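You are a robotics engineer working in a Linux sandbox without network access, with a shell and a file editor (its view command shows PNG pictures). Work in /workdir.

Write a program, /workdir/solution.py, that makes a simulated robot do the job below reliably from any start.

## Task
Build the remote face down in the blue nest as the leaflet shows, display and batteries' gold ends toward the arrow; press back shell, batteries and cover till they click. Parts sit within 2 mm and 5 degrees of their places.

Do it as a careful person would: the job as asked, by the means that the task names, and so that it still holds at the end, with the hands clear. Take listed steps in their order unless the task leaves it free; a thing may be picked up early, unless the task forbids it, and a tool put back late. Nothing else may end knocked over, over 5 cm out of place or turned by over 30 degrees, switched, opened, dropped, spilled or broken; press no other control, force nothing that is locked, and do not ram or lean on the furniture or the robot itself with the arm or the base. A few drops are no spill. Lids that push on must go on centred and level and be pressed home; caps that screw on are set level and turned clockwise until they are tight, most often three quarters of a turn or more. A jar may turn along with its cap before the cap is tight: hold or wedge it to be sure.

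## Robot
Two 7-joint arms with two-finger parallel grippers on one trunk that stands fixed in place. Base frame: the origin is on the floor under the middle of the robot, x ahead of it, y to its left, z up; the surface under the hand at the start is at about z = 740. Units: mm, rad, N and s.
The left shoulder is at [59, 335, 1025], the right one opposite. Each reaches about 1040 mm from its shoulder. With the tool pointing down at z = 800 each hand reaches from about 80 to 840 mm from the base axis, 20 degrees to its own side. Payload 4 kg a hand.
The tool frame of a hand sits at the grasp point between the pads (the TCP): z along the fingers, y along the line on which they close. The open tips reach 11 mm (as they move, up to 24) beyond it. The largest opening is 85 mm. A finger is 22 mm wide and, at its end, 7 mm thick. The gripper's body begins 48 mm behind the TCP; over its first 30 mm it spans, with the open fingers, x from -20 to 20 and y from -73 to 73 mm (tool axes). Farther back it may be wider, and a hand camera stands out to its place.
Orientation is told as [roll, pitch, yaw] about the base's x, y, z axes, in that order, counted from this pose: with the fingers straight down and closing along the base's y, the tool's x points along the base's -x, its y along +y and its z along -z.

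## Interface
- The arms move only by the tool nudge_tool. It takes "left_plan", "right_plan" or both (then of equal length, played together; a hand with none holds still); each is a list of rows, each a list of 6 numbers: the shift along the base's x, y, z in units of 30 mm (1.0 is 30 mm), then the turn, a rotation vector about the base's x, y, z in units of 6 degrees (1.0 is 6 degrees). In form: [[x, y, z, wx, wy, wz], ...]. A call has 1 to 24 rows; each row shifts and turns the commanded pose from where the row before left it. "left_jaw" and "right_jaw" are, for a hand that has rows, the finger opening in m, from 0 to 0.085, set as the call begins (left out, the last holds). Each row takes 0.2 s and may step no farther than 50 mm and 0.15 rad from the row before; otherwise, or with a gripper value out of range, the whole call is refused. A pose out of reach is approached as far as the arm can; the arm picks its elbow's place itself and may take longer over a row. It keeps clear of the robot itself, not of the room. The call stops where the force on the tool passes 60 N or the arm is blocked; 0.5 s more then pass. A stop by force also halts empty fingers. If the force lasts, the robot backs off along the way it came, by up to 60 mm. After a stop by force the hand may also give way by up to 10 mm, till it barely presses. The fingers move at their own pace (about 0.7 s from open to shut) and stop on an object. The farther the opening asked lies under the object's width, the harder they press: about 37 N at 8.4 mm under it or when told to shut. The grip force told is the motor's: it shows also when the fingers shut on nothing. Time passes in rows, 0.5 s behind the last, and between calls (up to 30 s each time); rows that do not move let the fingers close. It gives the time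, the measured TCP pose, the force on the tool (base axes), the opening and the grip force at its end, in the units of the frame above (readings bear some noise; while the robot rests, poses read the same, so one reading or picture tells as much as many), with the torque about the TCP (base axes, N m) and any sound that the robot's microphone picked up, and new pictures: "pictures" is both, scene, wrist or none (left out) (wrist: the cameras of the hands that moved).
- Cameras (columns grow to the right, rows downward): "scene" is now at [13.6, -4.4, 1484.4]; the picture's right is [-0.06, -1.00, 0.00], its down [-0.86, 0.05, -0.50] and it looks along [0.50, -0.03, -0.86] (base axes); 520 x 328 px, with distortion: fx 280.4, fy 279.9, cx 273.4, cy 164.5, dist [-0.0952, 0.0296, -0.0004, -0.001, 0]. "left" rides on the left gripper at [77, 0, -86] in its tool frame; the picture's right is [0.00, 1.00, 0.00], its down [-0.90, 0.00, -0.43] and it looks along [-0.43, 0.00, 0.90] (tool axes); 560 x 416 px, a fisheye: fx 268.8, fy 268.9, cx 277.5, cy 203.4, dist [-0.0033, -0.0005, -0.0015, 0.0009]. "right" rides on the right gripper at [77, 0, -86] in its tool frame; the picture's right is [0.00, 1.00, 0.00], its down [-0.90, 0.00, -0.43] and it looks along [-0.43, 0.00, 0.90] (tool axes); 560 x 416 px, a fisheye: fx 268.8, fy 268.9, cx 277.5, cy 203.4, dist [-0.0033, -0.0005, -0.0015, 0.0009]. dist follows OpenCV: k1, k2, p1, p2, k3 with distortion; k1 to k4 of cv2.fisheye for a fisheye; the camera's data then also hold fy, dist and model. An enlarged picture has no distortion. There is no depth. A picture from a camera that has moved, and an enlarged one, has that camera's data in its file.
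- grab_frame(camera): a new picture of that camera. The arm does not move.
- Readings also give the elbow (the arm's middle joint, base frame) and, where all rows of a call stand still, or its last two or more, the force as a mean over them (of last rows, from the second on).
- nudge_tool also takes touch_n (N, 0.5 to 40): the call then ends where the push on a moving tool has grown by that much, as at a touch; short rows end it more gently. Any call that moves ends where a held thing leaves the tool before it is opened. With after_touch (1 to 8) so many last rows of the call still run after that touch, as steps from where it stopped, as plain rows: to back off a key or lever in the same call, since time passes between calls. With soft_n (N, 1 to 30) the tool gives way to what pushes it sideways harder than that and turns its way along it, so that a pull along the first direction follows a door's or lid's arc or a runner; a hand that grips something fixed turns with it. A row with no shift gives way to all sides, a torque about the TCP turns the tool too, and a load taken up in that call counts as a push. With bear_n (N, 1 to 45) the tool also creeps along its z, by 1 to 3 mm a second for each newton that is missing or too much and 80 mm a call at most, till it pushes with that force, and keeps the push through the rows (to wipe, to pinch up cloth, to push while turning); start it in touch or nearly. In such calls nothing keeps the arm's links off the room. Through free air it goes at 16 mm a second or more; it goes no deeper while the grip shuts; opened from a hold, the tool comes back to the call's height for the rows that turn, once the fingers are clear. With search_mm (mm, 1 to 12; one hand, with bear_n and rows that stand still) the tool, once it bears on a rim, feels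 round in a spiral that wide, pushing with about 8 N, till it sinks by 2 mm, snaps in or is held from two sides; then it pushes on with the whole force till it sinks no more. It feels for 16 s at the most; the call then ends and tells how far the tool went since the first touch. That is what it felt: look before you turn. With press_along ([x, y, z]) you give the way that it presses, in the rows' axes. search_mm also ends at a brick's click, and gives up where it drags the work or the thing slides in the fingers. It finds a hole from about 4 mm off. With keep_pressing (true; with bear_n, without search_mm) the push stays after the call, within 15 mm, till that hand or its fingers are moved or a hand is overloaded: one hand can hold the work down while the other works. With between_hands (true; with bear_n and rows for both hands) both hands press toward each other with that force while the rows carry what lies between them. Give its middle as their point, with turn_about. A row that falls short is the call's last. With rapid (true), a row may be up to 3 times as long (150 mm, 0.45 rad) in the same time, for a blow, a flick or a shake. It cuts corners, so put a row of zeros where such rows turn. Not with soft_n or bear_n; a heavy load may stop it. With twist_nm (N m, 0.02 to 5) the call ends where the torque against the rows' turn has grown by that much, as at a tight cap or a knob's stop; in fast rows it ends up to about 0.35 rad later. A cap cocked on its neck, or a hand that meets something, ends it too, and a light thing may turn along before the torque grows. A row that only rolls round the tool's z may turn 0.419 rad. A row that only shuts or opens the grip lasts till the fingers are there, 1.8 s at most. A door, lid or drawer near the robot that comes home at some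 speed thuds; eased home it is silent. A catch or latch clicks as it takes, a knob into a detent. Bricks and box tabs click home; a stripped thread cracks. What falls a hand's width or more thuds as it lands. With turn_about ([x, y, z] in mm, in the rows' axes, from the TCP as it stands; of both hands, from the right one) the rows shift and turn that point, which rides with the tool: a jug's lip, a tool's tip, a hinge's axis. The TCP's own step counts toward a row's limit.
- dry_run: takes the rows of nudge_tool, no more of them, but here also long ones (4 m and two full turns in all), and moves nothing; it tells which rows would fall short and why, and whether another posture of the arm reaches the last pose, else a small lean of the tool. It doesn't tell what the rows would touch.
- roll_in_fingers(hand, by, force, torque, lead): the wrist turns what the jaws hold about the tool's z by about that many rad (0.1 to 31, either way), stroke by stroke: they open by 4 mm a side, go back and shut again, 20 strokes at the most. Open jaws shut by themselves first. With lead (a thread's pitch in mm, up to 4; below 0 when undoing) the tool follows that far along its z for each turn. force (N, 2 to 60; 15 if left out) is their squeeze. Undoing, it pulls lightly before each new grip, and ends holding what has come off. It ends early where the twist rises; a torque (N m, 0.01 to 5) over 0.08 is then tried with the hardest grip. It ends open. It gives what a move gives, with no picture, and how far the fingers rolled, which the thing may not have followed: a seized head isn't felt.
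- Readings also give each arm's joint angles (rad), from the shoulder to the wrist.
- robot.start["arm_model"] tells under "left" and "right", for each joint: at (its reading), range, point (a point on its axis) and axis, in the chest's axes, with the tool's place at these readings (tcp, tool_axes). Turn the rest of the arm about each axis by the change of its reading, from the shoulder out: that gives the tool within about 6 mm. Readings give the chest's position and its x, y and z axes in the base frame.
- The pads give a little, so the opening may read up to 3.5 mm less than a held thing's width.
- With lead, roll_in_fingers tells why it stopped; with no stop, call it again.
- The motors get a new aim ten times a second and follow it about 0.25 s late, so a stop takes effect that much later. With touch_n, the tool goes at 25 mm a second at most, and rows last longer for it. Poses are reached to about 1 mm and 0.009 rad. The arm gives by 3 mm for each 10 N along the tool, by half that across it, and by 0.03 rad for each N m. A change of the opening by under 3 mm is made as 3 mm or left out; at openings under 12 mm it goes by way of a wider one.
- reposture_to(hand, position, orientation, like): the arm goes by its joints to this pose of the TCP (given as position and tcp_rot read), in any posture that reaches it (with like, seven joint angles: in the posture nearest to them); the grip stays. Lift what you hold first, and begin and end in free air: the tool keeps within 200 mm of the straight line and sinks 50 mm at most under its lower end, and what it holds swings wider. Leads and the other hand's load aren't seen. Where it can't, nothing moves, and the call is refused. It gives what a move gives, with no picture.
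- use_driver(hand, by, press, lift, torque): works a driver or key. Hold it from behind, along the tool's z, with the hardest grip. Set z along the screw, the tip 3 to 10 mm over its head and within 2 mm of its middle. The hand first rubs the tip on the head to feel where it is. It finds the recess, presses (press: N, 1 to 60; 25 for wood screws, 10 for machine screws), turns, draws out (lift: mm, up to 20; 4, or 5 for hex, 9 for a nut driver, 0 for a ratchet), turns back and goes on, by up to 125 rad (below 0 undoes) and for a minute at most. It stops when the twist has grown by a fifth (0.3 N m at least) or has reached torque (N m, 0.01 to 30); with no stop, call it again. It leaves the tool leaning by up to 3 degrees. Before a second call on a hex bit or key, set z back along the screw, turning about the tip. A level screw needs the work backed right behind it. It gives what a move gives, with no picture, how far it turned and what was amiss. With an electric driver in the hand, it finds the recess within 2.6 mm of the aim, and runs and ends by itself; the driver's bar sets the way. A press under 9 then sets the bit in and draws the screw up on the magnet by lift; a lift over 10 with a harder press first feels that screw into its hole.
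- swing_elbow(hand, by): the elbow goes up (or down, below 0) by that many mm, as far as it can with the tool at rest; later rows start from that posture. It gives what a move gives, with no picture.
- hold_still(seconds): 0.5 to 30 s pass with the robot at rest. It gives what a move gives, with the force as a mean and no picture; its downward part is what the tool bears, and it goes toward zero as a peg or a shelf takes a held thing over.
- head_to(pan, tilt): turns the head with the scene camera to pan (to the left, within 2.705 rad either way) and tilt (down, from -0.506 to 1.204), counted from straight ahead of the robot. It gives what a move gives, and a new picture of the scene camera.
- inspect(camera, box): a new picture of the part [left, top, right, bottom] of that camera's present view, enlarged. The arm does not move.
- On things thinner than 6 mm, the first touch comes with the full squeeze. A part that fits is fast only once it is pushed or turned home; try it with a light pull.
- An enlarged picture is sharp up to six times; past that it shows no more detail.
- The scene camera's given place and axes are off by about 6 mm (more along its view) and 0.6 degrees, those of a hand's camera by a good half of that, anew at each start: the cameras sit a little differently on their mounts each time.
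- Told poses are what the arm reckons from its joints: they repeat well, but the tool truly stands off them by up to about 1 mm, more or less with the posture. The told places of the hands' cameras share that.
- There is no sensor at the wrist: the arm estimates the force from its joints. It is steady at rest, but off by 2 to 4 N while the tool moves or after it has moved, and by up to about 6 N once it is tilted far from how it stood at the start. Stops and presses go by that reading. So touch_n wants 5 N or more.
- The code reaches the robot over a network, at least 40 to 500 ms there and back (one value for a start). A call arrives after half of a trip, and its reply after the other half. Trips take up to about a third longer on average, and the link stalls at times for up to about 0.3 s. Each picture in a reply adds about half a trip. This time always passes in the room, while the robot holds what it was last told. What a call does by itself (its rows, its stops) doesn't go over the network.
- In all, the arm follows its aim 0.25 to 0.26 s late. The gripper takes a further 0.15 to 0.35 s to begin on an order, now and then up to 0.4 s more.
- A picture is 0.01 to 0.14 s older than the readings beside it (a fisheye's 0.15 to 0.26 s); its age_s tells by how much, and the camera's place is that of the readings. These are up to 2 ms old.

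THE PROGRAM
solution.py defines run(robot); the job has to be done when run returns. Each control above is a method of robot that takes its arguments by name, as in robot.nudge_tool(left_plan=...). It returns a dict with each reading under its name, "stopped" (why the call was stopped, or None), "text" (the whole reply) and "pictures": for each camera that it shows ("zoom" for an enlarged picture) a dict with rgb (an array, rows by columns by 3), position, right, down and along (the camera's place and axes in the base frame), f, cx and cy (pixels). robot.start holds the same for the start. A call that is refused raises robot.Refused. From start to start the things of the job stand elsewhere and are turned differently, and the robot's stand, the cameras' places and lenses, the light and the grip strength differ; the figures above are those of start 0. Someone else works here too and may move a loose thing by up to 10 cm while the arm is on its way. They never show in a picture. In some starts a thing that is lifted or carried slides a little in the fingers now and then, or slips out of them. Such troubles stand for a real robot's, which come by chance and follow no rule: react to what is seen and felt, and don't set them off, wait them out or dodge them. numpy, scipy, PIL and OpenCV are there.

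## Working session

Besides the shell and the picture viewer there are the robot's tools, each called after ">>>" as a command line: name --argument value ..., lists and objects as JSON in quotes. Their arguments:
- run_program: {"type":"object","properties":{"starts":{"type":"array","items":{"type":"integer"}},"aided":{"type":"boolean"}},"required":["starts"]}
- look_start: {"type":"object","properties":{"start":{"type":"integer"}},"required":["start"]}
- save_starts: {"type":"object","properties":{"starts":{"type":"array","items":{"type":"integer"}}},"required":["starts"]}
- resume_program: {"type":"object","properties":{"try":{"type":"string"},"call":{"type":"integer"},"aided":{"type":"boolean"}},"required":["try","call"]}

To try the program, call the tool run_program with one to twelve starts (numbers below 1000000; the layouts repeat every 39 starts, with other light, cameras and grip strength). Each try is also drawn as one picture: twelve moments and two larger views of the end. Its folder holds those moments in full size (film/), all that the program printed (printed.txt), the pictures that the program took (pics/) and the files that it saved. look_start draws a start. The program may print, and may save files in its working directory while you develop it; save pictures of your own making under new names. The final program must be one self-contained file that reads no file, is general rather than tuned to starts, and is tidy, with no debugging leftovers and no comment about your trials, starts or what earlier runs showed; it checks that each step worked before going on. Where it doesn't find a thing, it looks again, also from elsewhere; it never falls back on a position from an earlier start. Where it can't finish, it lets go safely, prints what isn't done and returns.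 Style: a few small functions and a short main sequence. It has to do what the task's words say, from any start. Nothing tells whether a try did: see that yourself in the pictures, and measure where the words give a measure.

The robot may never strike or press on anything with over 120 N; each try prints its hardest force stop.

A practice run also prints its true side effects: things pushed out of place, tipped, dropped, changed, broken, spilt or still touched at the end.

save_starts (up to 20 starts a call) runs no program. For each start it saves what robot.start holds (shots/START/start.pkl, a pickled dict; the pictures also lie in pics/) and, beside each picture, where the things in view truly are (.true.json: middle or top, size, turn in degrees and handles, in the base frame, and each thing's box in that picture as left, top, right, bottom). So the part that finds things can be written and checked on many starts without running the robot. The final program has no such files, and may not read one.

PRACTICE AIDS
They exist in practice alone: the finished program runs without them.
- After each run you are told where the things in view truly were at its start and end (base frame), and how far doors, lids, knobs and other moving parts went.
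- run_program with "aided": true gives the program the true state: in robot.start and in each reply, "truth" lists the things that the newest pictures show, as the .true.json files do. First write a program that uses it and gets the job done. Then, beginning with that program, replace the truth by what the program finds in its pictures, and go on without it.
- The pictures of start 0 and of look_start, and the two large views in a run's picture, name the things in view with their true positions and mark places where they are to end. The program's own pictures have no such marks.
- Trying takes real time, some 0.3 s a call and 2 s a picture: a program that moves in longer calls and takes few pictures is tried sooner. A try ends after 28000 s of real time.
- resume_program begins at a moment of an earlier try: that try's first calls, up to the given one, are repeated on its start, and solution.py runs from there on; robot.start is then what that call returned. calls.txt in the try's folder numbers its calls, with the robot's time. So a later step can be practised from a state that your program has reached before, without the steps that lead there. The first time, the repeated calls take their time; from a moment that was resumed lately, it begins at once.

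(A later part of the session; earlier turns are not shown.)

```bash
cd /workdir; cat src/5_task.py
```

```text
# ---------------------------------------------------------------- handling parts

LEANS = 0, 12, -12, 22, -22, 32, -32


@dataclass(eq=False)
class Grasp:
    """hand: the hand's pose in the part's frame."""
    arm: Arm
    hand: np.ndarray
    width: float
    cost: float = 0.0


def grip_pose(shape, grip, lean, roll=0.0):
    """The hand's pose in the part's frame, with both fingertips down at the best level."""
    x, y, yaw, width = grip
    hand = pose(x, y, 0, yaw) @ pose(roll=roll) @ pose(pitch=lean) @ pose(-np.clip(lean / 2, -8, 8), 0, tip(width) - 3)
    ends = carried(hand, fingertips(width, width))[:, 2].reshape(2, 4, -1)[:, 0]
    return raised(hand, shape.hold[0] - ends.min(1).max())


def grasps(bench, part, leans=LEANS, ignoring=None):
    """The ways to take the part where it lies, the best first."""
    found = []
    for grip in part.shape.grips:
        slope = six(part.pose @ pose(yaw=grip[2]))[5]
        for lean, roll in product(leans, (0, -slope / 2, -slope) if abs(slope) > 3 else (0,)):
            hand = part.pose @ grip_pose(part.shape, grip, lean, roll)
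            rise = max(0, bench.clash(carried(hand, fingertips(grip[3], grip[3] + 6)), part, ignoring))
            hand = inv(part.pose) @ raised(hand, rise)
            cost = 8 * (rise / np.ptp(part.shape.hold)) ** 2 + norm(grip[:2]) / 40
            cost += 2 * (lean / 30) ** 2 + 3 * (roll / 8) ** 2
            cost += sum(6 * np.exp(-norm((hand - tried) * [40, 40, 40, 1]) / 20) for tried in part.failed)
            found += [Grasp(arm, hand, grip[3], cost + bench.strain(arm, part.pose @ hand)) for arm in bench.arms]
    return sorted((grasp for grasp in found if grasp.cost < np.inf), key=lambda grasp: grasp.cost)


def grip_cost(bench, part, ignoring=None):
    return min((grasp.cost for grasp in grasps(bench, part, ignoring=ignoring)), default=np.inf)


def setting_cost(bench, part, grasp, goal, drop=0.0):
    """How awkward it is to set the part down at the goal with that grasp."""
    hand = goal @ grasp.hand
    fingers = np.split(carried(hand, fingertips(grasp.width, grasp.width + 5)), 2)
    least, most = sorted(max(0, bench.clash(finger, part)) for finger in fingers)
    return bench.strain(grasp.arm, hand) + most / 2 + 6 * max(0, most - drop) + 10 * max(0, most - least - 0.8)


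def pick(bench, part, grasp):
    """Grips the part, after a last look from right above it."""
    arm = grasp.arm
    part.failed.append(grasp.hand)
    bench.travel(arm, raised(part.pose @ grasp.hand, 40), grasp.width + 22)
    view = arm.look(part.pose[:3, 3], 2 * max(part.shape.size) + 40)
    seen, agreement = best_fit([view], part.shape, part.pose, (1, 1, 0.1, 1, 0.1, 0.1))
    if agreement < 0.35:
        raise Setback(f'the {part.name} has moved')
    hand = seen @ grasp.hand
    arm.move(raised(hand, 28), opening=grasp.width + 6, rest=3)
    arm.move(raised(hand, 14), raised(hand, -0.7 * min(3, len(part.failed))), step=4, touch_n=7)
    arm.move(opening=grasp.width - (4 if grasp.width > 15 else 8), rest=5)
    if abs(arm.opening - grasp.width + 0.3) > 2:
        let_go(arm, grasp.width + 6)
        raise Setback(f'the grip on the {part.name} missed')
    bench.held = part, grasp
    part.failed.pop()
    held = inv(arm.pose) @ seen
    grasp.hand = inv(pose(y=-carried(held, [*grasp.hand[:2, 3], 0])[1]) @ held)


def carry(bench, goal, height):
    """Lifts the held part gently and brings it over the goal."""
    _, grasp = bench.held
    grasp.arm.move(raised(grasp.arm.aim, 12), step=4)
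    bench.travel(grasp.arm, raised(goal @ grasp.hand, height))


def let_go(arm, opening):
    arm.move(opening=opening, rest=4)
    arm.move(raised(arm.aim, 15), step=5)


def release(bench, goal):
    part, grasp = bench.held
    part.pose, bench.held = goal, None
    let_go(grasp.arm, grasp.width + 5)


def lower(bench, goal):
    """Lowers the held part onto the goal and lets go. Fingers that land first are eased off before they open."""
    _, grasp = bench.held
    arm, hand = grasp.arm, goal @ grasp.hand
    arm.move(raised(hand, -3), step=2, touch_n=6)
    if arm.pose[2, 3] > hand[2, 3] + 2:
        arm.move(raised(hand, arm.pose[2, 3] - hand[2, 3] + 1))
    release(bench, goal)


def slot_in(bench, goal):
    """Feels for the slot with the held window, which is in where it sinks well below the height of the rim.
    The hand is eased off before it opens, as a push on the very end of the shell would tip it."""
    part, grasp = bench.held
    around = sorted(product(np.arange(-2.4, 2.5, 0.6), (0, 0.7, -0.7)), key=lambda at: abs(at[0]) + 2 * abs(at[1]))
    rim, untried = 3.1, around[:1] + around
    while untried:
        hand = pose(*untried.pop(0)) @ goal @ grasp.hand
        for _ in range(2):
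            grasp.arm.move(raised(hand, rim + 1.5), step=4, rest=2)
        grasp.arm.move(raised(hand, -2), step=2, touch_n=6)
        height = grasp.arm.pose[2, 3] - hand[2, 3]
        if height < rim - 1.8:
            grasp.arm.move(raised(hand, height), step=2, touch_n=6)
            return release(bench, goal)
        if rim + 0.6 < height < 6.5:
            rim, untried = height, list(around)
    raise Setback(f'the {part.name} did not go into its slot')


def set_over(bench, goal):
    """Lowers the held back shell with its end wall well outside the window, and only then brings it in line."""
    _, grasp = bench.held
    wide = goal @ pose(2) @ grasp.hand
    grasp.arm.move(raised(wide, 11), raised(wide, 2.5), raised(goal @ grasp.hand, 2), step=2, rest=2, touch_n=10)
    lower(bench, goal)


def drop_in(bench, goal):
    """Lets the held battery fall the last bit, as the outer finger would else catch the ridge beside its bay."""
    _, grasp = bench.held
    grasp.arm.move(raised(goal @ grasp.hand, 3.5), step=2, rest=2, touch_n=6)
    release(bench, goal)


def measure_grip(bench):
    """Sees how the held part sits in the fingers. Gives the view, with the part blanked."""
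    part, grasp = bench.held
    shape, guess = part.shape, grasp.arm.pose @ inv(grasp.hand)
    along, aside, _ = abs(carried(inv(grasp.hand), shape.edges[:, :3])).T
    squash = 1 - abs(grasp.hand[:2, 1]) * max(0, 1 - grasp.arm.opening / grasp.width) * (shape is KEYPAD)
    view = grasp.arm.look(guess[:3, 3], 200)
    free = ((along > 16) | (aside < grasp.width / 2 - 0.7)) & view.shows(carried(guess, shape.edges[:, [0, 1, 3]]))
    shape = replace(shape, edges=shape.edges[free] * [*squash, 1, 1, 1, 1, 1])
    sway, bob = shape.sway / 8, min(4, max(shape.size) / 15)
    seen, agreement = fit([view], shape, guess, (2, 1.2, 0.7, 0.5), (1.5, 0.7, 0.3, 1.5, sway, sway / 2))
    slid, better = fit([view], shape, guess, (8, 5, 3, 2, 1.2, 0.7, 0.5), (6, 2, bob, 8, 6 * sway, 2 * sway))
    if better > agreement + 0.15:
        seen, agreement = slid, better
    if agreement < 0.3:
        raise Setback(f'the {part.name} is not in the fingers as it should be')
    grasp.hand = inv(seen) @ view.hand
    view.blank(shape, seen)
    return view


def insert(bench, seat):
    """Brings the held part over its seat, lines it up by sight and sets it in."""
    part, grasp = bench.held
    goal = raised(seat, part.proud)
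    carry(bench, goal, 26)
    for height in (12, 12) if part.shape is BACK else (11, 8):
        goal = raised(inv(drift(bench, [measure_grip(bench)])) @ seat, part.proud)
        if setting_cost(bench, part, grasp, goal, part.drop + 2) > 25:
            raise Setback(f'the {part.name} cannot be set in as it is held')
        grasp.arm.move(raised(goal @ grasp.hand, height), step=8, rest=2)
    finish = {WINDOW: slot_in, BACK: set_over, BATTERY: drop_in}
    (lower if part.clicked else finish.get(part.shape, lower))(bench, goal)


def free_spots(bench, part, room, yaws=(0, 90, -90, 180)):
    """Level poses on the bare table before the trays, with that much room at the part's sides."""
    length, width, _ = np.add(part.shape.size, (22, room, 0))
    outline = np.array(spots(np.linspace(-length, length, 15), np.linspace(-width, width, 13), 0.5))
    poses = [pose(bench.nest[0, 3] + x, y, TABLE, yaw)
             for x, y, yaw in product(range(-305, -120, 35), range(-315, 316, 35), yaws)]
    return [raised(T, -part.shape.underside[0, 2]) for T in poses if bench.clash(carried(T, outline), part) < 0]


def best_way(bench, part, options, goals, drop=0.0, worth=lambda goal: 0):
    """The cost, grasp and goal that go best together."""
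    ways = [(grasp.cost + setting_cost(bench, part, grasp, goal, drop) + worth(goal), grasp, goal)
            for grasp, goal in product(options, goals)]
    return min(ways, key=lambda way: way[0], default=(np.inf, None, None))


def remoteness(goal):
    return norm(goal[:2, 3] - [450, 0]) / 150 + abs(six(goal)[3]) / 90


def set_aside(bench, part, goals=None, worth=remoteness):
    """Moves the part, or the one in the fingers, to one of the goals or any free spot that both arms reach."""
    options = [bench.held[1]] if bench.held else grasps(bench, part)[:16]
    for room in (22, 15, 8):
        nearest = sorted(goals or free_spots(bench, part, room), key=worth)[:60]
        cost, grasp, goal = best_way(bench, part, options, nearest, 6, worth)
        if cost < np.inf:
            break
        goals, worth = None, remoteness
    else:
        raise Setback(f'there is no way to move the {part.name} aside')
    if not bench.held:
        pick(bench, part, grasp)
    carry(bench, goal, 22)
    lower(bench, goal)


def fingers_on(bench, part, x=0):
    """The handiest arm, and its pose with the shut fingertips on top of the part at that x."""
    point = carried(part.pose, [[x, 0, 0]])
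    top = raised(pose(*point[0]), bench.clash(point))
    ways = [(arm, top @ grip_pose(RIM, (0, 0, six(part.pose)[3] + yaw, 0), lean))
            for arm, yaw, lean in product(bench.arms, (0, 180), LEANS)]
    return min(ways, key=lambda way: bench.strain(*way) + way[0].distance(way[1]) / 800
               + 10 * max(0, bench.clash(carried(way[1], fingertips(0, 0)), part) - 0.5))


def reach_to_press(bench, part, x=0):
    arm, hand = fingers_on(bench, part, x)
    bench.travel(arm, raised(hand, 25), 0)
    arm.move(raised(hand, 5), step=10, rest=2)
    return arm, hand


def press(bench, part):
    arm, hand = reach_to_press(bench, part)
    clicks = arm.clicks
    arm.move(raised(hand, -38), step=2, touch_n=36)
    arm.move(raised(hand, 15), step=6)
    part.clicked |= arm.clicks > clicks
    part.pose = raised(part.pose, -part.proud) if part.clicked else part.pose


def slide(bench, part, goal, x=0):
    """Slides a part to the goal under the fingertips, which bear on it at that x. As the arm gives, it aims beyond."""
    arm, hand = reach_to_press(bench, part, x)
    arm.move(raised(hand, -8), step=2, touch_n=7)
    pressing, way = raised(arm.aim, -2.5), (goal - part.pose)[:2, 3]
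    beyond = pose(*way / (norm(way) + 0.3)) @ level(goal)
    arm.move(pressing, beyond @ inv(level(part.pose)) @ pressing, step=0.7, rest=2, touch_n=20)
    arm.move(raised(arm.aim, 20), step=4)
    part.pose = goal


def way_out(bench, part):
    """If the part lies flat and too tight among other things to be gripped: the nearest free pose to slide it to."""
    limit = 6 if part.pose[2, 3] < TABLE + 3 or len(part.failed) > 1 else 25
    if part.shape is WINDOW or tilt(part.pose) > 12 or grip_cost(bench, part) < limit:
        return None
    fingers = carried(fingers_on(bench, part)[1], fingertips(0, 0))
    body = np.vstack([carried(part.pose, 0.8 * part.shape.underside) + [0, 0, 1.5], fingers])
    for length, bearing in product((15, 30, 50, 80, 120), range(0, 360, 45)):
        way = np.outer(range(5, length + 1, 5), -pose(yaw=bearing)[:3, 0])
        moved = replace(part, pose=pose(*way[-1]) @ part.pose, failed=[])
        if bench.clash(np.vstack(way[:, None] + body), part) < 1 and grip_cost(bench, moved, part) < 3:
            return moved.pose


def fetch(bench, part):
    """Takes the part to its seat; or, if no grasp suits both places, to a spot from where one will."""
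    options = grasps(bench, part)
    if norm(bench.offset(part, part.pose)[:3]) < 5 and not any(grasp.cost < 8 + 8 * part.coaxed for grasp in options):
        part.coaxed += 1
        return slide(bench, part, part.pose @ inv(pose(*bench.offset(part, part.pose))))
    cost, grasp, goal = best_way(bench, part, options, [raised(seat, part.proud) for seat in bench.seats(part)],
                                 part.drop, lambda goal: part.shape.twin * abs(six(inv(part.pose) @ goal)[3]) / 90)
    if not options or cost > options[0].cost + 12:
        return set_aside(bench, part)
    pick(bench, part, grasp)
    insert(bench, raised(goal, -part.proud))


def best_swing(bench, part):
    """The cost, grasp and goal with which a fallen part is best swung up onto its edge where it lies.
    The wrist has to lie toward the middle, as the elbow follows it and would else come near the wall."""
    def roomy(grasp):
        hand, lane = part.pose @ grasp.hand, list(product([32], range(-70, 71, 20), range(40, 161, 20)))
        inward = grasp.arm.side * hand[1, 2] < -0.8
        return inward and bench.strain(grasp.arm, hand) < 9 and bench.clash(carried(hand, lane), part) < 0
    (length, _, height), swing = part.shape.size, SWING[part.shape]
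    middle = abs(pose(pitch=swing)[2]) @ [length, 0, height / 2, 0]
    goals = [part.pose @ pose(z=middle, pitch=pitch) @ pose(z=-height / 2) for pitch in (swing, -swing)]
    return best_way(bench, part, filter(roomy, grasps(bench, part, [68])), goals, 1)


def stand_up(bench, part):
    """Takes a fallen part with the hand lying low on its side, swings it up and sets it on its edge.
    The window stays standing; the display tips on over."""
    cost, grasp, goal = best_swing(bench, part)
    if cost > 25 or on_nest(bench, part):
        goals = [T for T in free_spots(bench, part, 22, (90, -90))
                 if best_swing(bench, replace(part, pose=T, failed=[]))[0] < 19]
        set_aside(bench, part, goals, lambda T: norm(abs(T[:2, 3]) - [470, 230]) / 100)
        return part.failed.clear()
    spot = part.pose
    pick(bench, part, grasp)
    carry(bench, goal, 22)
    lower(bench, goal)
    part.shape, part.pose = part.upright, spot


# ---------------------------------------------------------------- freeing a wedged display
# A thin part (the host) can be caught between the display's glass and its frame. It yields only to a steady push.


def backings(bench, host, caught):
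    """Poses in which the nest and a tray back the host while the display is pushed out of its side: across the mouth
    of the gap between them or, if the display is too near its end for that, aslant with the other end in the gap."""
    length, width, _ = host.shape.size
    end, side = -np.sign(caught[0, 3]), np.sign(caught[1, 3])
    span = end * carried(caught, DISPLAY.underside)[:, 0]
    if span.min() > 13 - length:
        square = pose(yaw=-90 * side) @ pose(-caught[0, 3], -side * (width + 13))
        return [bench.nest @ pose(-94.6, y, -11) @ square for y in (GAP, -GAP)]
    found = []
    for y, depth in product((GAP, -GAP), min(78, length - span.max() - 11) - np.array([0, 4, 8, 12])):
        slant = np.degrees(np.arcsin(min(1, 51.5 / np.hypot(depth, 2 * width))) - np.arctan2(2 * width, depth))
        corner = bench.nest @ pose(-94.6, y + 25.75 * end * side, -11, 90 - end * (90 + side * slant))
        found.append(corner @ pose(end * (depth - length), -side * width))
    return found


def brace(bench, host, display, caught):
    """Takes the host to a backing, or first clears a part away from there."""
    lane = spots(caught[0, 3] + np.arange(-24, 25, 6), np.sign(caught[1, 3]) * np.arange(-60, 151, 5), 0)
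    loose = [other for other in bench.others(host, display) if not other.done]

    def covers(shape, T, goal):
        return sunk(carried(goal, [*host.shape.underside, *lane]), T, shape.boxes, 10) > -999

    def blockers(goal):
        return [other for other in loose if covers(other.shape, other.pose, goal)]
    goals = backings(bench, host, caught)
    goal = min(goals, key=lambda goal: len(blockers(goal)) + norm(goal[:2, 3] - [450, 0]) / 1000)
    for other in blockers(goal)[:1]:
        locate(bench, other)
        if other in blockers(goal):
            set_aside(bench, other, [T for T in free_spots(bench, other, 22) if not covers(other.shape, T, goal)])
        return
    goals = [other for other in goals if norm(other[:2, 3] - goal[:2, 3]) < 30]
    set_aside(bench, host, goals, lambda other: norm(other[:2, 3] - goal[:2, 3]) / 4)


def footholds(bench, host, caught):
    """Hand poses and openings at which the fingertips stand on the host right behind the display: shut at the middle of
    an edge that lies square, else astride the hindmost corner. The hand leans the way that it is to push."""
    frame = pose(*caught[:2, 3], host.shape.boxes[0, 4], 90 * np.sign(caught[1, 3]))
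    x, y, _ = carried(inv(frame) @ caught, np.array(rect(-22, 22, -19, 19, 0, 0, ANY, 0, 0.25))[:, :3]).T
    square = abs((six(caught)[3] + 45) % 90 - 45) < 10
    for depth in (0,) if square else (4, 6, 8, 10, 12, 14, 1.5):
        chord = np.zeros(1) if square else y[x < x.min() + depth]
        middle, opening = (chord.min() + chord.max()) / 2, 0 if square else min(np.ptp(chord) + 2, 32)
        met = x[abs(abs(y - middle) - opening / 2 - 3.5) < 4.4].min()
        hand = frame @ pose(met - 4.2, middle, 3, 0, 22) @ pose(-8, 0, tip(opening) - 3)
        tips = carried(hand, fingertips(opening, opening))
        if all(abs(sunk(tips, np.eye(4), host.shape.boxes, rim)) < 0.5 for rim in (0.5, -0.5)):
            yield from ((host.pose @ hand @ pose(yaw=yaw), opening) for yaw in (0, 180))


def lean_on(bench, arm, way, weight):
    """Pushes steadily for some minutes, bearing down with that weight, till what resists gives way or moves no more.
    The arm yields like a spring, so the lead of its aim sets the force."""
    start, gone, loaded, free = arm.aim, 0.0, [], False
    while not free and len(loaded) < 20 and (len(loaded) < 5 or gone > loaded[-5] + 0.5):
        lead = gone + 28
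        if arm.move(pose(*way * lead) @ start, step=1.5, touch_n=40)['stopped']:
            break
        reply = arm.read(bench.robot.hold_still(seconds=20 if loaded else 1))
        if reply['stopped']:
            arm.aim = arm.pose
            break
        excess = reply[arm.name + '_wrist_force'][2] - weight
        start, gone = raised(start, np.clip(excess / 2, -2, 3)), (arm.pose - start)[:3, 3] @ way
        free = gone > (lead - 6 if loaded else 40)
        if loaded or gone < lead - 12:
            loaded.append(gone)
    relaxed = pose(*way * ((arm.pose - start)[:3, 3] @ way - 3)) @ start
    for _ in range(2):
        arm.move(relaxed, step=2, rest=2, touch_n=40)


def push_out(bench, host, caught):
    """Pushes the display sideways off the host."""
    holds = list(footholds(bench, host, caught))[:2]
    ways = [(arm, *hold) for hold, arm in product(holds, bench.arms) if bench.strain(arm, hold[0]) < np.inf]
    if not ways:
        return set_aside(bench, host, free_spots(bench, host, 45))
    arm, hand, opening = min(ways, key=lambda way: bench.strain(*way[:2]))
    bench.travel(arm, raised(hand, 25), opening)
    arm.move(raised(hand, 7), step=8, rest=2)
    arm.move(raised(hand, -4), step=2, touch_n=6)
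    weight = 24 if opening else 10
    arm.move(raised(arm.aim, -0.6 * weight), step=2, touch_n=40)
    lean_on(bench, arm, level(host.pose)[:3, 1] * np.sign(caught[1, 3]), weight)
    arm.move(raised(arm.aim, 25), step=4, touch_n=40)


def work_loose(bench, host, display, caught):
    """Looks whether the display has stayed with the host. If so, takes the next step to get it out."""
    locate(bench, host)
    if not examine(bench, display, host.pose @ caught):
        locate(bench, display)
    caught = inv(host.pose) @ display.pose
    bench.wedge = (host, display, caught) if tangled(host, display) and caught[2, 3] > -3.5 else None
    if not bench.wedge:
        return
    if any((abs(six(inv(goal) @ host.pose)) < [10, 20, 1.5, 10, 3, 3]).all() for goal in backings(bench, host, caught)):
        push_out(bench, host, caught)
    else:
        brace(bench, host, display, caught)


def untangle(bench, host, display):
    """Lifts the host away from the display."""
    bench.wedge = host, display, inv(host.pose) @ display.pose
    set_aside(bench, host, free_spots(bench, host, 45))


# ---------------------------------------------------------------- the job


def lies_on(a, b):
    """Whether a part lies on another."""
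    points = carried(inv(b.pose) @ a.pose, a.shape.underside)
    within = (abs(points[:, :2]) < np.subtract(b.shape.size[:2], 1)).all(1)
    return within.any() and points[within, 2].mean() > b.shape.underside[0, 2] + 1


def tangled(host, display):
    """Whether a thin part may be caught in the display."""
    points = carried(inv(host.pose) @ display.pose, display.shape.underside)
    within = (abs(points[:, :2]) < np.subtract(host.shape.size[:2], 1)).all(1)
    return display.shape is DISPLAY and host.shape in (FRONT, BOARD) and within.any()


def on_nest(bench, part):
    return (abs(carried(inv(bench.nest) @ part.pose, part.shape.underside)[:, :2]) < [84, 38]).all(1).any()


def rides(part, shell):
    """Whether a part lies in its place in a shell, so that it can travel with it."""
    off = six(inv(shell.pose @ inv(shell.seat) @ part.seat) @ part.pose)
    return norm(off[:4]) < 3 if shell.shape is FRONT else shell.shape is BACK and shell.clicked and norm(off[:2]) < 8


def crowds(bench, other, part):
    """Whether the other part leaves no room for the fingers at this one."""
    gap = norm(other.pose[:2, 3] - part.pose[:2, 3]) - other.shape.size[0] - part.shape.size[0]
    return gap < 30 and grip_cost(bench, part) > grip_cost(bench, part, other) + 20


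def in_the_way(bench, part):
    """A loose part that lies on the nest or on this part, is tangled with it or crowds it, if there is one."""
    loose = [other for other in bench.others(part) if not other.done and not rides(other, part)]
    for other in loose:
        if on_nest(bench, other) or lies_on(other, part) or tangled(other, part) or tangled(part, other):
            return other
    return next((other for other in loose if crowds(bench, other, part)), None)


def clear_away(bench, part, blocker):
    locate(bench, blocker)
    if in_the_way(bench, part) is not blocker:
        return
    if tangled(part, blocker):
        untangle(bench, part, blocker)
    elif tangled(blocker, part):
        untangle(bench, blocker, part)
    else:
        set_aside(bench, blocker)


def resting(bench, part):
    """Whether the part lies on its seat, ready to be pressed."""
    if part.shape is BACK and part.clicked and rides_up(bench, part, part.pose):
        return False
    x, y, z, yaw, pitch, roll = bench.offset(part, part.pose)
    straight = abs(yaw) < 4 + 2 * part.shape.rolls and np.hypot(pitch, roll) < 12
    return straight and np.hypot(x, y) < 2.2 and z < part.proud + 2.5


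def seated(bench, part):
    """Whether the part is home. The display's glass rides on the edge of its opening when it is only a little off."""
    x, y, z, yaw, pitch, roll = bench.offset(part, part.pose)
    if part.proud:
        return part.clicked and resting(bench, part) and z < part.proud / 2 + 1.5
    play = 0.8 if part.shape is DISPLAY and part.settled < 4 else 1.8
    return np.hypot(x, y) < play and -2.5 < z < 1.3 and abs(yaw) < 3.5 and np.hypot(pitch, roll) < 4.2


def ready_for(bench, part):
    """Looks whether what the part is to cover is still in its seat."""
    covered = [other for other in bench.parts if other.shape in part.covers]
    for other in covered:
        other.done = examine(bench, other, other.pose) and seated(bench, other)
    return all(other.done for other in covered)


def settle(bench, part):
    """Presses a part on the nest home or sets it in anew. If that will not do, takes it off to see under it."""
    part.settled += 1
    if part.shape is FRONT and part.settled % 3 == 0:
        set_aside(bench, part)
        find_parts(bench, survey(bench, 45))
    elif (part.covers or part.proud) and not part.clicked and part.settled % 4 == 0:
        set_aside(bench, part)
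    elif part.proud and resting(bench, part):
        press(bench, part)
    else:
        fetch(bench, part)


def advance(bench, part):
    """Looks at the part and takes the next action that brings it nearer to its seat."""
    locate(bench, part)
    blocker = in_the_way(bench, part)
    if blocker:
        clear_away(bench, part, blocker)
    elif norm(bench.offset(part, part.pose)[:2]) > 12 and (goal := way_out(bench, part)) is not None:
        slide(bench, part, goal)
        part.failed.clear()
    elif part.shape is not part.upright:
        stand_up(bench, part)
    elif seated(bench, part):
        part.done = True
        if part.shape in (FRONT, BACK):
            bench.set_shell(part.pose)
    elif on_nest(bench, part):
        settle(bench, part)
    elif part.clicked or ready_for(bench, part):
        fetch(bench, part)


def recover(bench):
    """After a setback, puts down what is still held and frees the hands."""
    if bench.held:
        part, grasp = bench.held
        part.failed.append(grasp.hand)
        grasp.arm.move(rest=3)
        if grasp.arm.opening > grasp.width - 2.5:
            return set_aside(bench, part)
        x, y, _, yaw, _, _ = six(grasp.arm.pose @ inv(grasp.hand))
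        part.pose, bench.held = pose(x, y, TABLE + 6, yaw), None


def attempt(bench, action, *things):
    """Runs an action. Tells whether it went through."""
    try:
        action(bench, *things)
    except (Setback, bench.robot.Refused, ValueError) as setback:
        print('Setback:', setback)
        return False
    return True


def build(bench):
    if not any(attempt(bench, take_stock, shift) for shift in (0, 45, -45)):
        raise Hopeless('not everything was found')
    tries = Counter()
    while part := next((part for part in bench.parts if not part.done), None):
        step = (work_loose, *bench.wedge) if bench.wedge else (advance, part)
        tries[step[:2]] += 1
        if tries[step[:2]] > (30 if bench.wedge else 14):
            raise Hopeless('the display would not come loose' if bench.wedge else f'the {part.name} would not go in')
        if attempt(bench, recover):
            attempt(bench, *step)


def withdraw(bench):
    """Lets go of what is still held and takes the hands away."""
    if not attempt(bench, recover) and bench.held:
        _, grasp = bench.held
        below = grasp.arm.aim @ inv(grasp.hand)
        attempt(bench, lower, raised(below, TABLE - below[2, 3]))
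    for arm in bench.arms if bench.nest is not None else ():
        attempt(bench, Bench.park, arm)


def run(robot):
    bench = Bench(robot)
    try:
        build(bench)
    except Hopeless as reason:
        print('Giving up:', reason)
    withdraw(bench)
    missing = [part.name for part in bench.parts if not part.done]
    print('Not in place: ' + ', '.join(missing) if missing else 'The remote is built.')
```

```bash
cd /workdir; cat src/4_bench.py; cat dev/fake.py
```

```text
# ---------------------------------------------------------------- the bench


@dataclass(eq=False)
class Part:
    """seat: its place in the front shell's frame. proud: how much higher it rests until it is pressed home.
    drop: how far above its seat the fingers may have to stop. covers: the shapes that it hides or shuts in.
    shape and pose: how and where it was last seen."""
    name: str
    upright: Shape
    seat: np.ndarray
    proud: float = 0.0
    drop: float = 0.0
    covers: tuple = ()
    shape: Shape = None
    pose: np.ndarray = None
    done: bool = False
    clicked: bool = False
    coaxed: int = 0
    settled: int = 0
    viewpoint: np.ndarray = 0
    failed: list = field(default_factory=list)

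    def __post_init__(self):
        self.shape = self.shape or self.upright


class Bench:
    """What is known of the room, and the ways of the arms through it. shell: where the front shell sits or is to sit.
    held: the part in the fingers and its grasp. wedge: a part that may be caught in the display, the display and its
    pose in that part's frame."""

    def __init__(self, robot):
        self.robot, self.arms = robot, [Arm(robot, 'left'), Arm(robot, 'right')]
        self.nest = self.leaflet = self.shell = self.held = self.wedge = None
        self.parts = [
            Part('front shell', FRONT, pose()),
            Part('display', DISPLAY, pose(45.5, 0, 0.7), drop=4),
            Part('keypad', KEYPAD, pose(-13, 0, -0.9), drop=5),
            Part('infrared window', WINDOW, pose(72.3, 0, 2)),
            Part('circuit board', BOARD, pose(-1, 0, 5), covers=(DISPLAY, KEYPAD, WINDOW)),
            Part('back shell', BACK, pose(0, 0, 4.6), proud=2, covers=(WINDOW, BOARD)),
            Part('first battery', BATTERY, pose(-46, 12, 14), proud=5),
            Part('second battery', BATTERY, pose(-46, -12, 14), proud=5),
            Part('battery cover', COVER, pose(-45, 0, 15.2), proud=2, covers=(BATTERY,))]

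    def part(self, shape):
        return next(part for part in self.parts if part.upright is shape)

    def other(self, arm):
        return self.arms[arm is self.arms[0]]

    def others(self, *parts):
        return [other for other in self.parts if other not in parts and other.pose is not None]

    def seats(self, part):
        return [self.shell @ part.seat @ pose(yaw=yaw) for yaw in ((0, 180) if part.shape.twin else (0,))]

    def offset(self, part, T):
        """How a pose lies relative to the part's seat: x, y, z, yaw, pitch and roll."""
        return min((six(inv(seat) @ T) for seat in self.seats(part)), key=lambda off: abs(off[3]))

    def set_shell(self, T):
        x, y, _, yaw, _, _ = six(T)
        self.shell = pose(x, y, self.nest[2, 3], yaw)

    def clash(self, points, *parts):
        """How far the points would have to rise to clear all but those parts."""
        near = [other for other in self.others(*parts) if norm(points[:, :2] - other.pose[:2, 3], axis=1).min() < 85]
        depths = [sunk(points, other.pose, other.shape.boxes) for other in near]
        return max([sunk(points, self.nest, FIXTURES), *depths])

    def intrusion(self, T):
        """How far a hand reaches into the leaflet; below 0 if it is clear."""
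        x, y, z = carried(inv(self.leaflet) @ T, np.r_[BULK, spots((-4, 4), (-45, 45), -15)]).T
        return np.min([x - LEAFLET_SLOPE * z, 215 - abs(y), 265 - z], axis=0).max()

    def parking(self, arm):
        return pose(370, 280 * arm.side + self.nest[1, 3] / 2, 1020, 20 * arm.side)

    def strain(self, arm, T):
        """How awkward a pose is for an arm; infinite if it cannot take it."""
        bulk = carried(T, BULK)
        apart = norm(bulk[:, :2] - self.parking(self.other(arm))[:2, 3] + [30, 0], axis=1).min()
        if not arm.reaches(T) or apart < 150 or sunk(bulk, self.nest, FIXTURES, 5) > -8:
            return np.inf
        intrusion, wall = self.intrusion(T), 615 - arm.side * (arm.elbow(T)[1] - self.nest[1, 3])
        if intrusion > -10 or wall < 70 or not 10 < arm.bend(T) < 110:
            return np.inf
        tight = max(0, intrusion + 35) / 5 + max(0, 130 - wall) / 15 + max(0, norm(arm.wrist(T)) - 690) / 50
        return (tilt(T) / 30) ** 2 + tight - arm.side * T[1, 3] / 1000

    def roomy(self, arm, T):
        """The nearest pose from which the hand can turn all the way round."""
        (x, y, z), (far, middle) = cruising(T)[:3, 3], self.nest[:2, 3]
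        out = np.array([min(x, far - 40), np.clip(y, middle - 330, middle + 330)]) - arm.shoulder[:2]
        swing = 310 * np.sin(np.radians(tilt(T)))
        out *= np.clip(norm(out), min(320 + swing, 510), max(700 - swing, 510)) / norm(out)
        return pose(*(arm.shoulder[:2] + out), z, *six(T)[3:])

    def travel(self, arm, T, opening=None, alone=True):
        """Goes up, across and down to a pose, with the other arm out of the way."""
        if alone:
            self.park(self.other(arm))
        if arm.awry:
            clear = self.roomy(arm, arm.aim)
            arm.move(cruising(arm.aim), raised(clear, max(0, CRUISE + 80 - clear[2, 3])), step=20, touch_n=30)
            arm.unfold()
        start, end = arm.unwound(cruising(arm.aim)), arm.unwound(cruising(T))
        straight = (pose(*way) for way in np.linspace(start, end, 20))
        grazing = self.leaflet is not None and max(map(self.intrusion, straight)) > -10
        detour = [self.roomy(arm, arm.aim), self.roomy(arm, T)] if grazing or abs(end[3] - start[3]) > 25 else []
        arm.move(cruising(arm.aim), *detour, cruising(T), T, opening=opening, rest=2)

    def park(self, arm):
        if norm(arm.aim[:3, 3] - self.parking(arm)[:3, 3]) > 10:
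            self.travel(arm, self.parking(arm), alone=False)


# ---------------------------------------------------------------- finding things


def plans_of(bench, views):
    """The views from above, for the part of the table that the leaflet does not hide."""
    def allowed(eye, points):
        shear = [[1, 0, 0], [0, 1, 0], [-LEAFLET_SLOPE, 0, 1]]
        eye, ends = carried(inv(bench.leaflet), eye) @ shear, carried(inv(bench.leaflet), points) @ shear
        crossing = eye + (ends - eye) * eye[0] / np.minimum(eye[0] - ends[..., :1], -1)
        hidden = (ends[..., 0] > 0) & (abs(crossing[..., 1]) < 215) & (crossing[..., 2] < 275)
        return ~hidden & (abs(points[..., :2] - bench.nest[:2, 3]) < [390, 600]).all(-1)
    return [Plan(view, allowed) for view in views]


def spot_nest(bench):
    """A first idea of where the nest is, from the head."""
    for pan in (0.0, 0.3, -0.3):
        bench.robot.head_to(pan=pan, tilt=0.87)
        view = View(bench.robot.inspect(camera='scene', box=[150, 44, 390, 284])['pictures']['zoom'])
        for score, T in Plan(view, lambda eye, points: points[..., 0] < 820).search(NEST, 1):
            if score > 0.4:
                bench.nest = pose(*T[:3, 3])
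                return
    raise Setback('the nest was not found')


def overlook(bench, arm, point, turn=15):
    """A wide view from high above a point of the table."""
    out = point - arm.shoulder[:2]
    out *= np.clip(norm(out), 300, 580) / norm(out)
    camera = pose(*(out + arm.shoulder[:2]), TABLE + 350, np.degrees(np.arctan2(out[1], out[0])) + turn * arm.side)
    bench.travel(arm, camera @ pose(77, 0, -86), 85)
    return arm.look(carried(camera, [110, 0, -350]), 460)


def survey(bench, shift=0):
    return [overlook(bench, arm, bench.nest[:2, 3] + [x + shift, (y + shift) * arm.side])
            for arm in bench.arms for x, y in ((-190, 330), (-10, 330), (-10, 110), (-190, 110))]


def spot_leaflet(bench, views):
    """Finds the middle of the leaflet's foot, by the white within its outline."""
    feet = [bench.nest @ pose(x, y, -12, yaw)
            for x, y, yaw in product(range(80, 230, 7), range(-192, 193, 12), range(-21, 22, 3))]

    def whiteness(inset):
        rim = spots([inset], range(-200, 201, 20), max(0, inset) / LEAFLET_SLOPE)
        rim += [(z * LEAFLET_SLOPE, (210 - inset) * side, z) for z in range(10, 135, 13) for side in (1, -1)]
        points = np.array([carried(foot, rim) for foot in feet])
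        shown = [view.shows(points) for view in views]
        white = sum(sample(colour_share(view.tints, 'white'), view.pixels(points)) * mask
                    for view, mask in zip(views, shown))
        return (white / np.maximum(sum(shown), 1)).mean(1)
    scores = whiteness(4) - whiteness(-7)
    if scores.max() < 0.25:
        raise Setback('the leaflet was not found')
    bench.leaflet = feet[scores.argmax()]


def viewpoint(bench, arm, target, turn, aside, distance=175):
    """A pose from which the hand's camera looks down at a point, leaning toward the shoulder as far as is needed."""
    out = target - arm.shoulder
    frame = pose(*target, np.degrees(np.arctan2(out[1], out[0])))
    hand = pose(yaw=turn * arm.side) @ pose(77 - 0.22 * distance, aside, distance - 86)
    return min((frame @ pose(pitch=-lean) @ hand for lean in range(0, 41, 4)), key=lambda T: bench.strain(arm, T))


def close_views(bench, part, target, size):
    """Two views of a point from side by side: the easiest to take, but not those that were last taken of the part."""
    ways = []
    for arm, turn, middle in product(bench.arms, (30, 105, 180, 255), (0, 45, -45)):
        poses = [viewpoint(bench, arm, target, turn, middle + aside) for aside in (-42, 42)]
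        cost = sum(bench.strain(arm, T) for T in poses) + arm.distance(poses[0]) / 400 + abs(middle) / 45
        ways.append((cost + 2 * (norm(poses[0] - part.viewpoint) < 10), arm, poses))
    cost, arm, poses = min(ways, key=lambda way: way[0])
    part.viewpoint, views = poses[0], []
    for T in poses if cost < np.inf else ():
        bench.travel(arm, T, 85)
        views.append(arm.look(target, size))
    return views


def measure_nest(bench, plans):
    """Sets both hands' cameras right on the nest, and takes the nest's pose from them."""
    found = candidates(plans, NEST)
    if not found:
        raise Setback('the nest was not found')
    x, y, _, yaw, _, _ = six(found[0][1])
    bench.nest, seen = pose(x, y, TABLE + 12, yaw), []
    for arm in bench.arms:
        views = []
        for turn, aside, distance in ((30, 0, 260), (30, -30, 175), (120, 0, 175), (210, 30, 175), (295, 0, 175)):
            T = viewpoint(bench, arm, bench.nest[:3, 3], turn, aside, distance)
            if bench.strain(arm, T) < np.inf:
                bench.travel(arm, T, 85)
                views.append(arm.look(bench.nest[:3, 3], 230))
        seen.append(calibrate(arm, views, bench.nest))
    bench.nest = bench.shell = seen[0] @ pose(*six(inv(seen[0]) @ seen[1]) / 2)


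def overlapped(bench, part, T):
    """The other parts within whose outline the middle of a pose lies."""
    return [other for other in bench.others(part) if sunk(T[None, :3, 3], other.pose, other.shape.boxes) > -999]


def trust(bench, part, T):
    """How likely it is that what looks like the part at that pose is not a piece of another part.
    Either end of the back shell looks much like the cover."""
    within = [] if part.upright is DISPLAY else overlapped(bench, part, T)
    inside = [other.shape for other in within if sunk(T[None, :3, 3], other.pose, other.shape.boxes) > 3.5]
    if part.shape is COVER and BACK in inside:
        return 0
    astray = norm(bench.offset(part, T)[:2]) > 10
    return 0.8 if inside and astray or not all(other.done for other in within) else 1


def leads(bench, part, plans):
    """Where the plans' views may show the part, the likeliest first: score, shape and pose."""
    found = []
    for shape in filter(None, (part.upright, FALLEN.get(part.upright))):
        for score, T in candidates(plans, shape):
            taken = any(other.shape is shape for other in overlapped(bench, part, T))
            if not taken and all(norm(T[:3, 3] - lead[2][:3, 3]) > 8 or lead[1] is not shape for lead in found):
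                found.append((score * trust(bench, part, T) ** 3, shape, T))
    return sorted((lead for lead in found if lead[0] > 0.12), key=lambda lead: -lead[0])


def drift(bench, views):
    """What to apply to poses from these views so that the nest in them comes to lie on the known one."""
    return bench.nest @ inv(fit(views, NEST, bench.nest, (2, 1.2, 0.7, 0.5), (0.7, 0.7, 0.5, 0.2, 0.1, 0.1))[0])


def grounded(bench, part, views):
    """Heights show poorly. Gives the part's pose flat on the table or fixture that it seems to rest on."""
    ray = part.pose[:3, 3] - np.mean([view.camera[:3, 3] for view in views], 0)
    rise = sunk(part.pose[None, :3, 3], bench.nest, FIXTURES)
    flat = pose(*part.pose[:3, 3] + ray * rise / ray[2], six(part.pose)[3])
    return flat if abs(rise) < 2.5 and tilt(part.pose) < 4 else part.pose


def examine(bench, part, guess):
    """Looks closely where the part should be. Tells whether it was there."""
    at_nest = norm(guess[:2, 3] - bench.nest[:2, 3]) < 85
    middle, size = (bench.nest, 230) if at_nest else (guess, 2 * max(part.shape.size) + 70)
    views = close_views(bench, part, middle[:3, 3], size)
    if not views:
        return False
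    if at_nest and part.shape is BACK:
        watch_window(bench, views)
    elif at_nest and part.shape is not COVER:
        follow_shell(bench, views)

    def check(shape, T):
        off = bench.offset(part, T)
        seen, T = (IN_PLACE.get(shape, shape), raised(T, max(0, -off[2]))) if norm(off[:4]) < 4 else (shape, T)
        T, agreement = best_fit(views, seen, T, (5, 5, seen.bob, 8, seen.sway, seen.sway))
        buried = soft(sunk(carried(T, shape.underside), bench.nest, FIXTURES, -2) - shape.hollow, 2, 4)
        score = agreement * (0.6 + 0.4 * colour_score(views, seen, T)) * (1 - 0.4 * buried)
        return score * trust(bench, part, T) - seen.least, shape, T
    best = check(part.shape, guess)
    if best[0] < 0.28:
        found = leads(bench, part, plans_of(bench, views))[:4]
        best = max([best] + [check(shape, T) for _, shape, T in found], key=lambda lead: lead[0])
    if best[0] < 0:
        return False
    _, part.shape, part.pose = best
    if at_nest:
        part.pose = drift(bench, views) @ part.pose
    elif part.upright is WINDOW or part.pose[2, 3] < TABLE:
        part.pose = grounded(bench, part, views)
    return True


def watch_window(bench, views):
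    """Looks whether the back shell has thrown the window out of its slot."""
    window = bench.part(WINDOW)
    for score, shape, T in leads(bench, window, plans_of(bench, views))[:1] if window.done else ():
        if score > 0.5 and norm(bench.offset(window, T)[:2]) > 6:
            window.done, window.shape, window.pose = False, shape, T
            raise Setback('the window has come out')


def rides_up(bench, shell, T):
    """Whether a shell at that pose rests on the blocks of the nest instead of between them."""
    return carried(inv(bench.nest @ shell.seat) @ T, shell.shape.underside)[:, 2].max() > 2.8


def reseat(bench, shell, T):
    """Slides the open shell off the blocks. The shut one can be lifted, so it is only marked for that."""
    shell.pose, shell.done, bench.shell = T, shell.shape is FRONT, bench.nest
    if shell.shape is FRONT:
        off, shell.coaxed = inv(bench.nest) @ T, shell.coaxed + 1
        slide(bench, shell, bench.nest @ inv(off), 58 * np.sign(off[2, 0]))
        shell.pose = bench.nest


def follow_shell(bench, views):
    """Updates where the shell sits within the play of the nest. If it is gone, the work begins anew."""
    front, back = bench.part(FRONT), bench.part(BACK)
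    top, shape = (back, BACK) if back.clicked else (front, RIM)
    if not top.done:
        return
    shift = drift(bench, views)
    guess = inv(shift) @ bench.shell @ top.seat
    T, agreement = fit(views, shape, guess, (1.5, 1, 0.7, 0.5), (1, 1, 0.2, 0.6, 0.05, 0.05))
    for pitch in (1.5, -1.5) if agreement < 0.96 and (top is back or front.coaxed < 4) else ():
        riding, better = best_fit(views, shape, T @ pose(z=2, pitch=pitch), (4, 4, 2, 3, 2, 3))
        if better > max(0.7, agreement + 0.04) and rides_up(bench, top, shift @ riding):
            reseat(bench, top, shift @ riding)
            raise Setback('the shell had left its seat')
    if agreement > 0.38:
        return bench.set_shell(shift @ T)
    for part in bench.parts if top is front else [back]:
        part.pose, part.done = None if part.done and part is not top else part.pose, False
    bench.shell = bench.nest
    raise Setback('the shell has left the nest')


def locate(bench, part):
    """Finds the part: where it was last seen, else round there, else anywhere on the table."""
    last = part.pose
    if last is not None and examine(bench, part, last):
        return
    part.pose = None
    for shift in (0, 60) if last is None else (None, 0, 60):
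        if shift is None:
            arm = min(bench.arms, key=lambda arm: norm(arm.shoulder - last[:3, 3]))
            views = [overlook(bench, arm, last[:2, 3] + [-70, y]) for y in (-50, 50)]
        else:
            views = survey(bench, shift)
        for _, part.shape, T in leads(bench, part, plans_of(bench, views))[:3]:
            if examine(bench, part, T):
                return
    raise Setback(f'the {part.name} was not found')


def find_parts(bench, views):
    """Finds the loose parts in a survey, with a close look at those that do not stand out from their look-alikes."""
    plans, unsure = plans_of(bench, views), []
    for part in sorted((part for part in bench.parts if not part.done), key=lambda part: -part.shape.size[0]):
        (score, part.shape, part.pose), (rival, _, _), *_ = leads(bench, part, plans) + 2 * [(0.15, part.shape, None)]
        if score < rival + 0.2:
            unsure.append(part)
    for part in unsure:
        with suppress(Setback):
            locate(bench, part)


def take_stock(bench, shift):
    """Finds the nest and all parts."""
    for arm in bench.arms:
        arm.unfold()
    spot_nest(bench)
    views = survey(bench, shift)
    spot_leaflet(bench, views)
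    measure_nest(bench, plans_of(bench, views))
    find_parts(bench, views)
"""fake(RUN) -> a Bench as after take_stock, from the debug log"""
exec(open('/workdir/dev/chk.py').read())
import re
def fake(run):
    txt=open(f'/workdir/runs/{run}/dbg.txt').read()
    nums=lambda s:[float(x) for x in s.split()]
    class R: start=None
    R.start={'pictures':{'left':None,'right':None},'text':''}
    for h,s in (('left',1),('right',-1)): R.start.update({h+'_position':[370,280*s,1020],h+'_tcp_rot':[0,0,.3*s],h+'_grip_width':85,h+'_joint angles':[0,0,0,0,0,1,0]})
    b=Bench(R)
    m=re.search(r'^nest \[(.*?)\] leaflet \[(.*?)\]',txt,re.M); b.nest=b.shell=pose(*nums(m[1])); b.leaflet=b.nest@pose(*nums(m[2]))
    for p in b.parts:
        m=re.search(r'^    '+p.name+r' (\w+) \[(.*?)\]',txt,re.M)
        if m: p.shape=globals()[m[1]]; p.pose=b.nest@pose(*nums(m[2]))
    return b
def at_end(run):
    b=fake(run); s=pickle.load(open(f'/workdir/runs/{run}/state.pkl','rb'))
    b.nest=b.shell=s['nest']; b.leaflet=s['leaflet']
    for p,(n,T) in zip(b.parts,s['parts']): p.shape,p.pose=globals()[n],T
    return b
```

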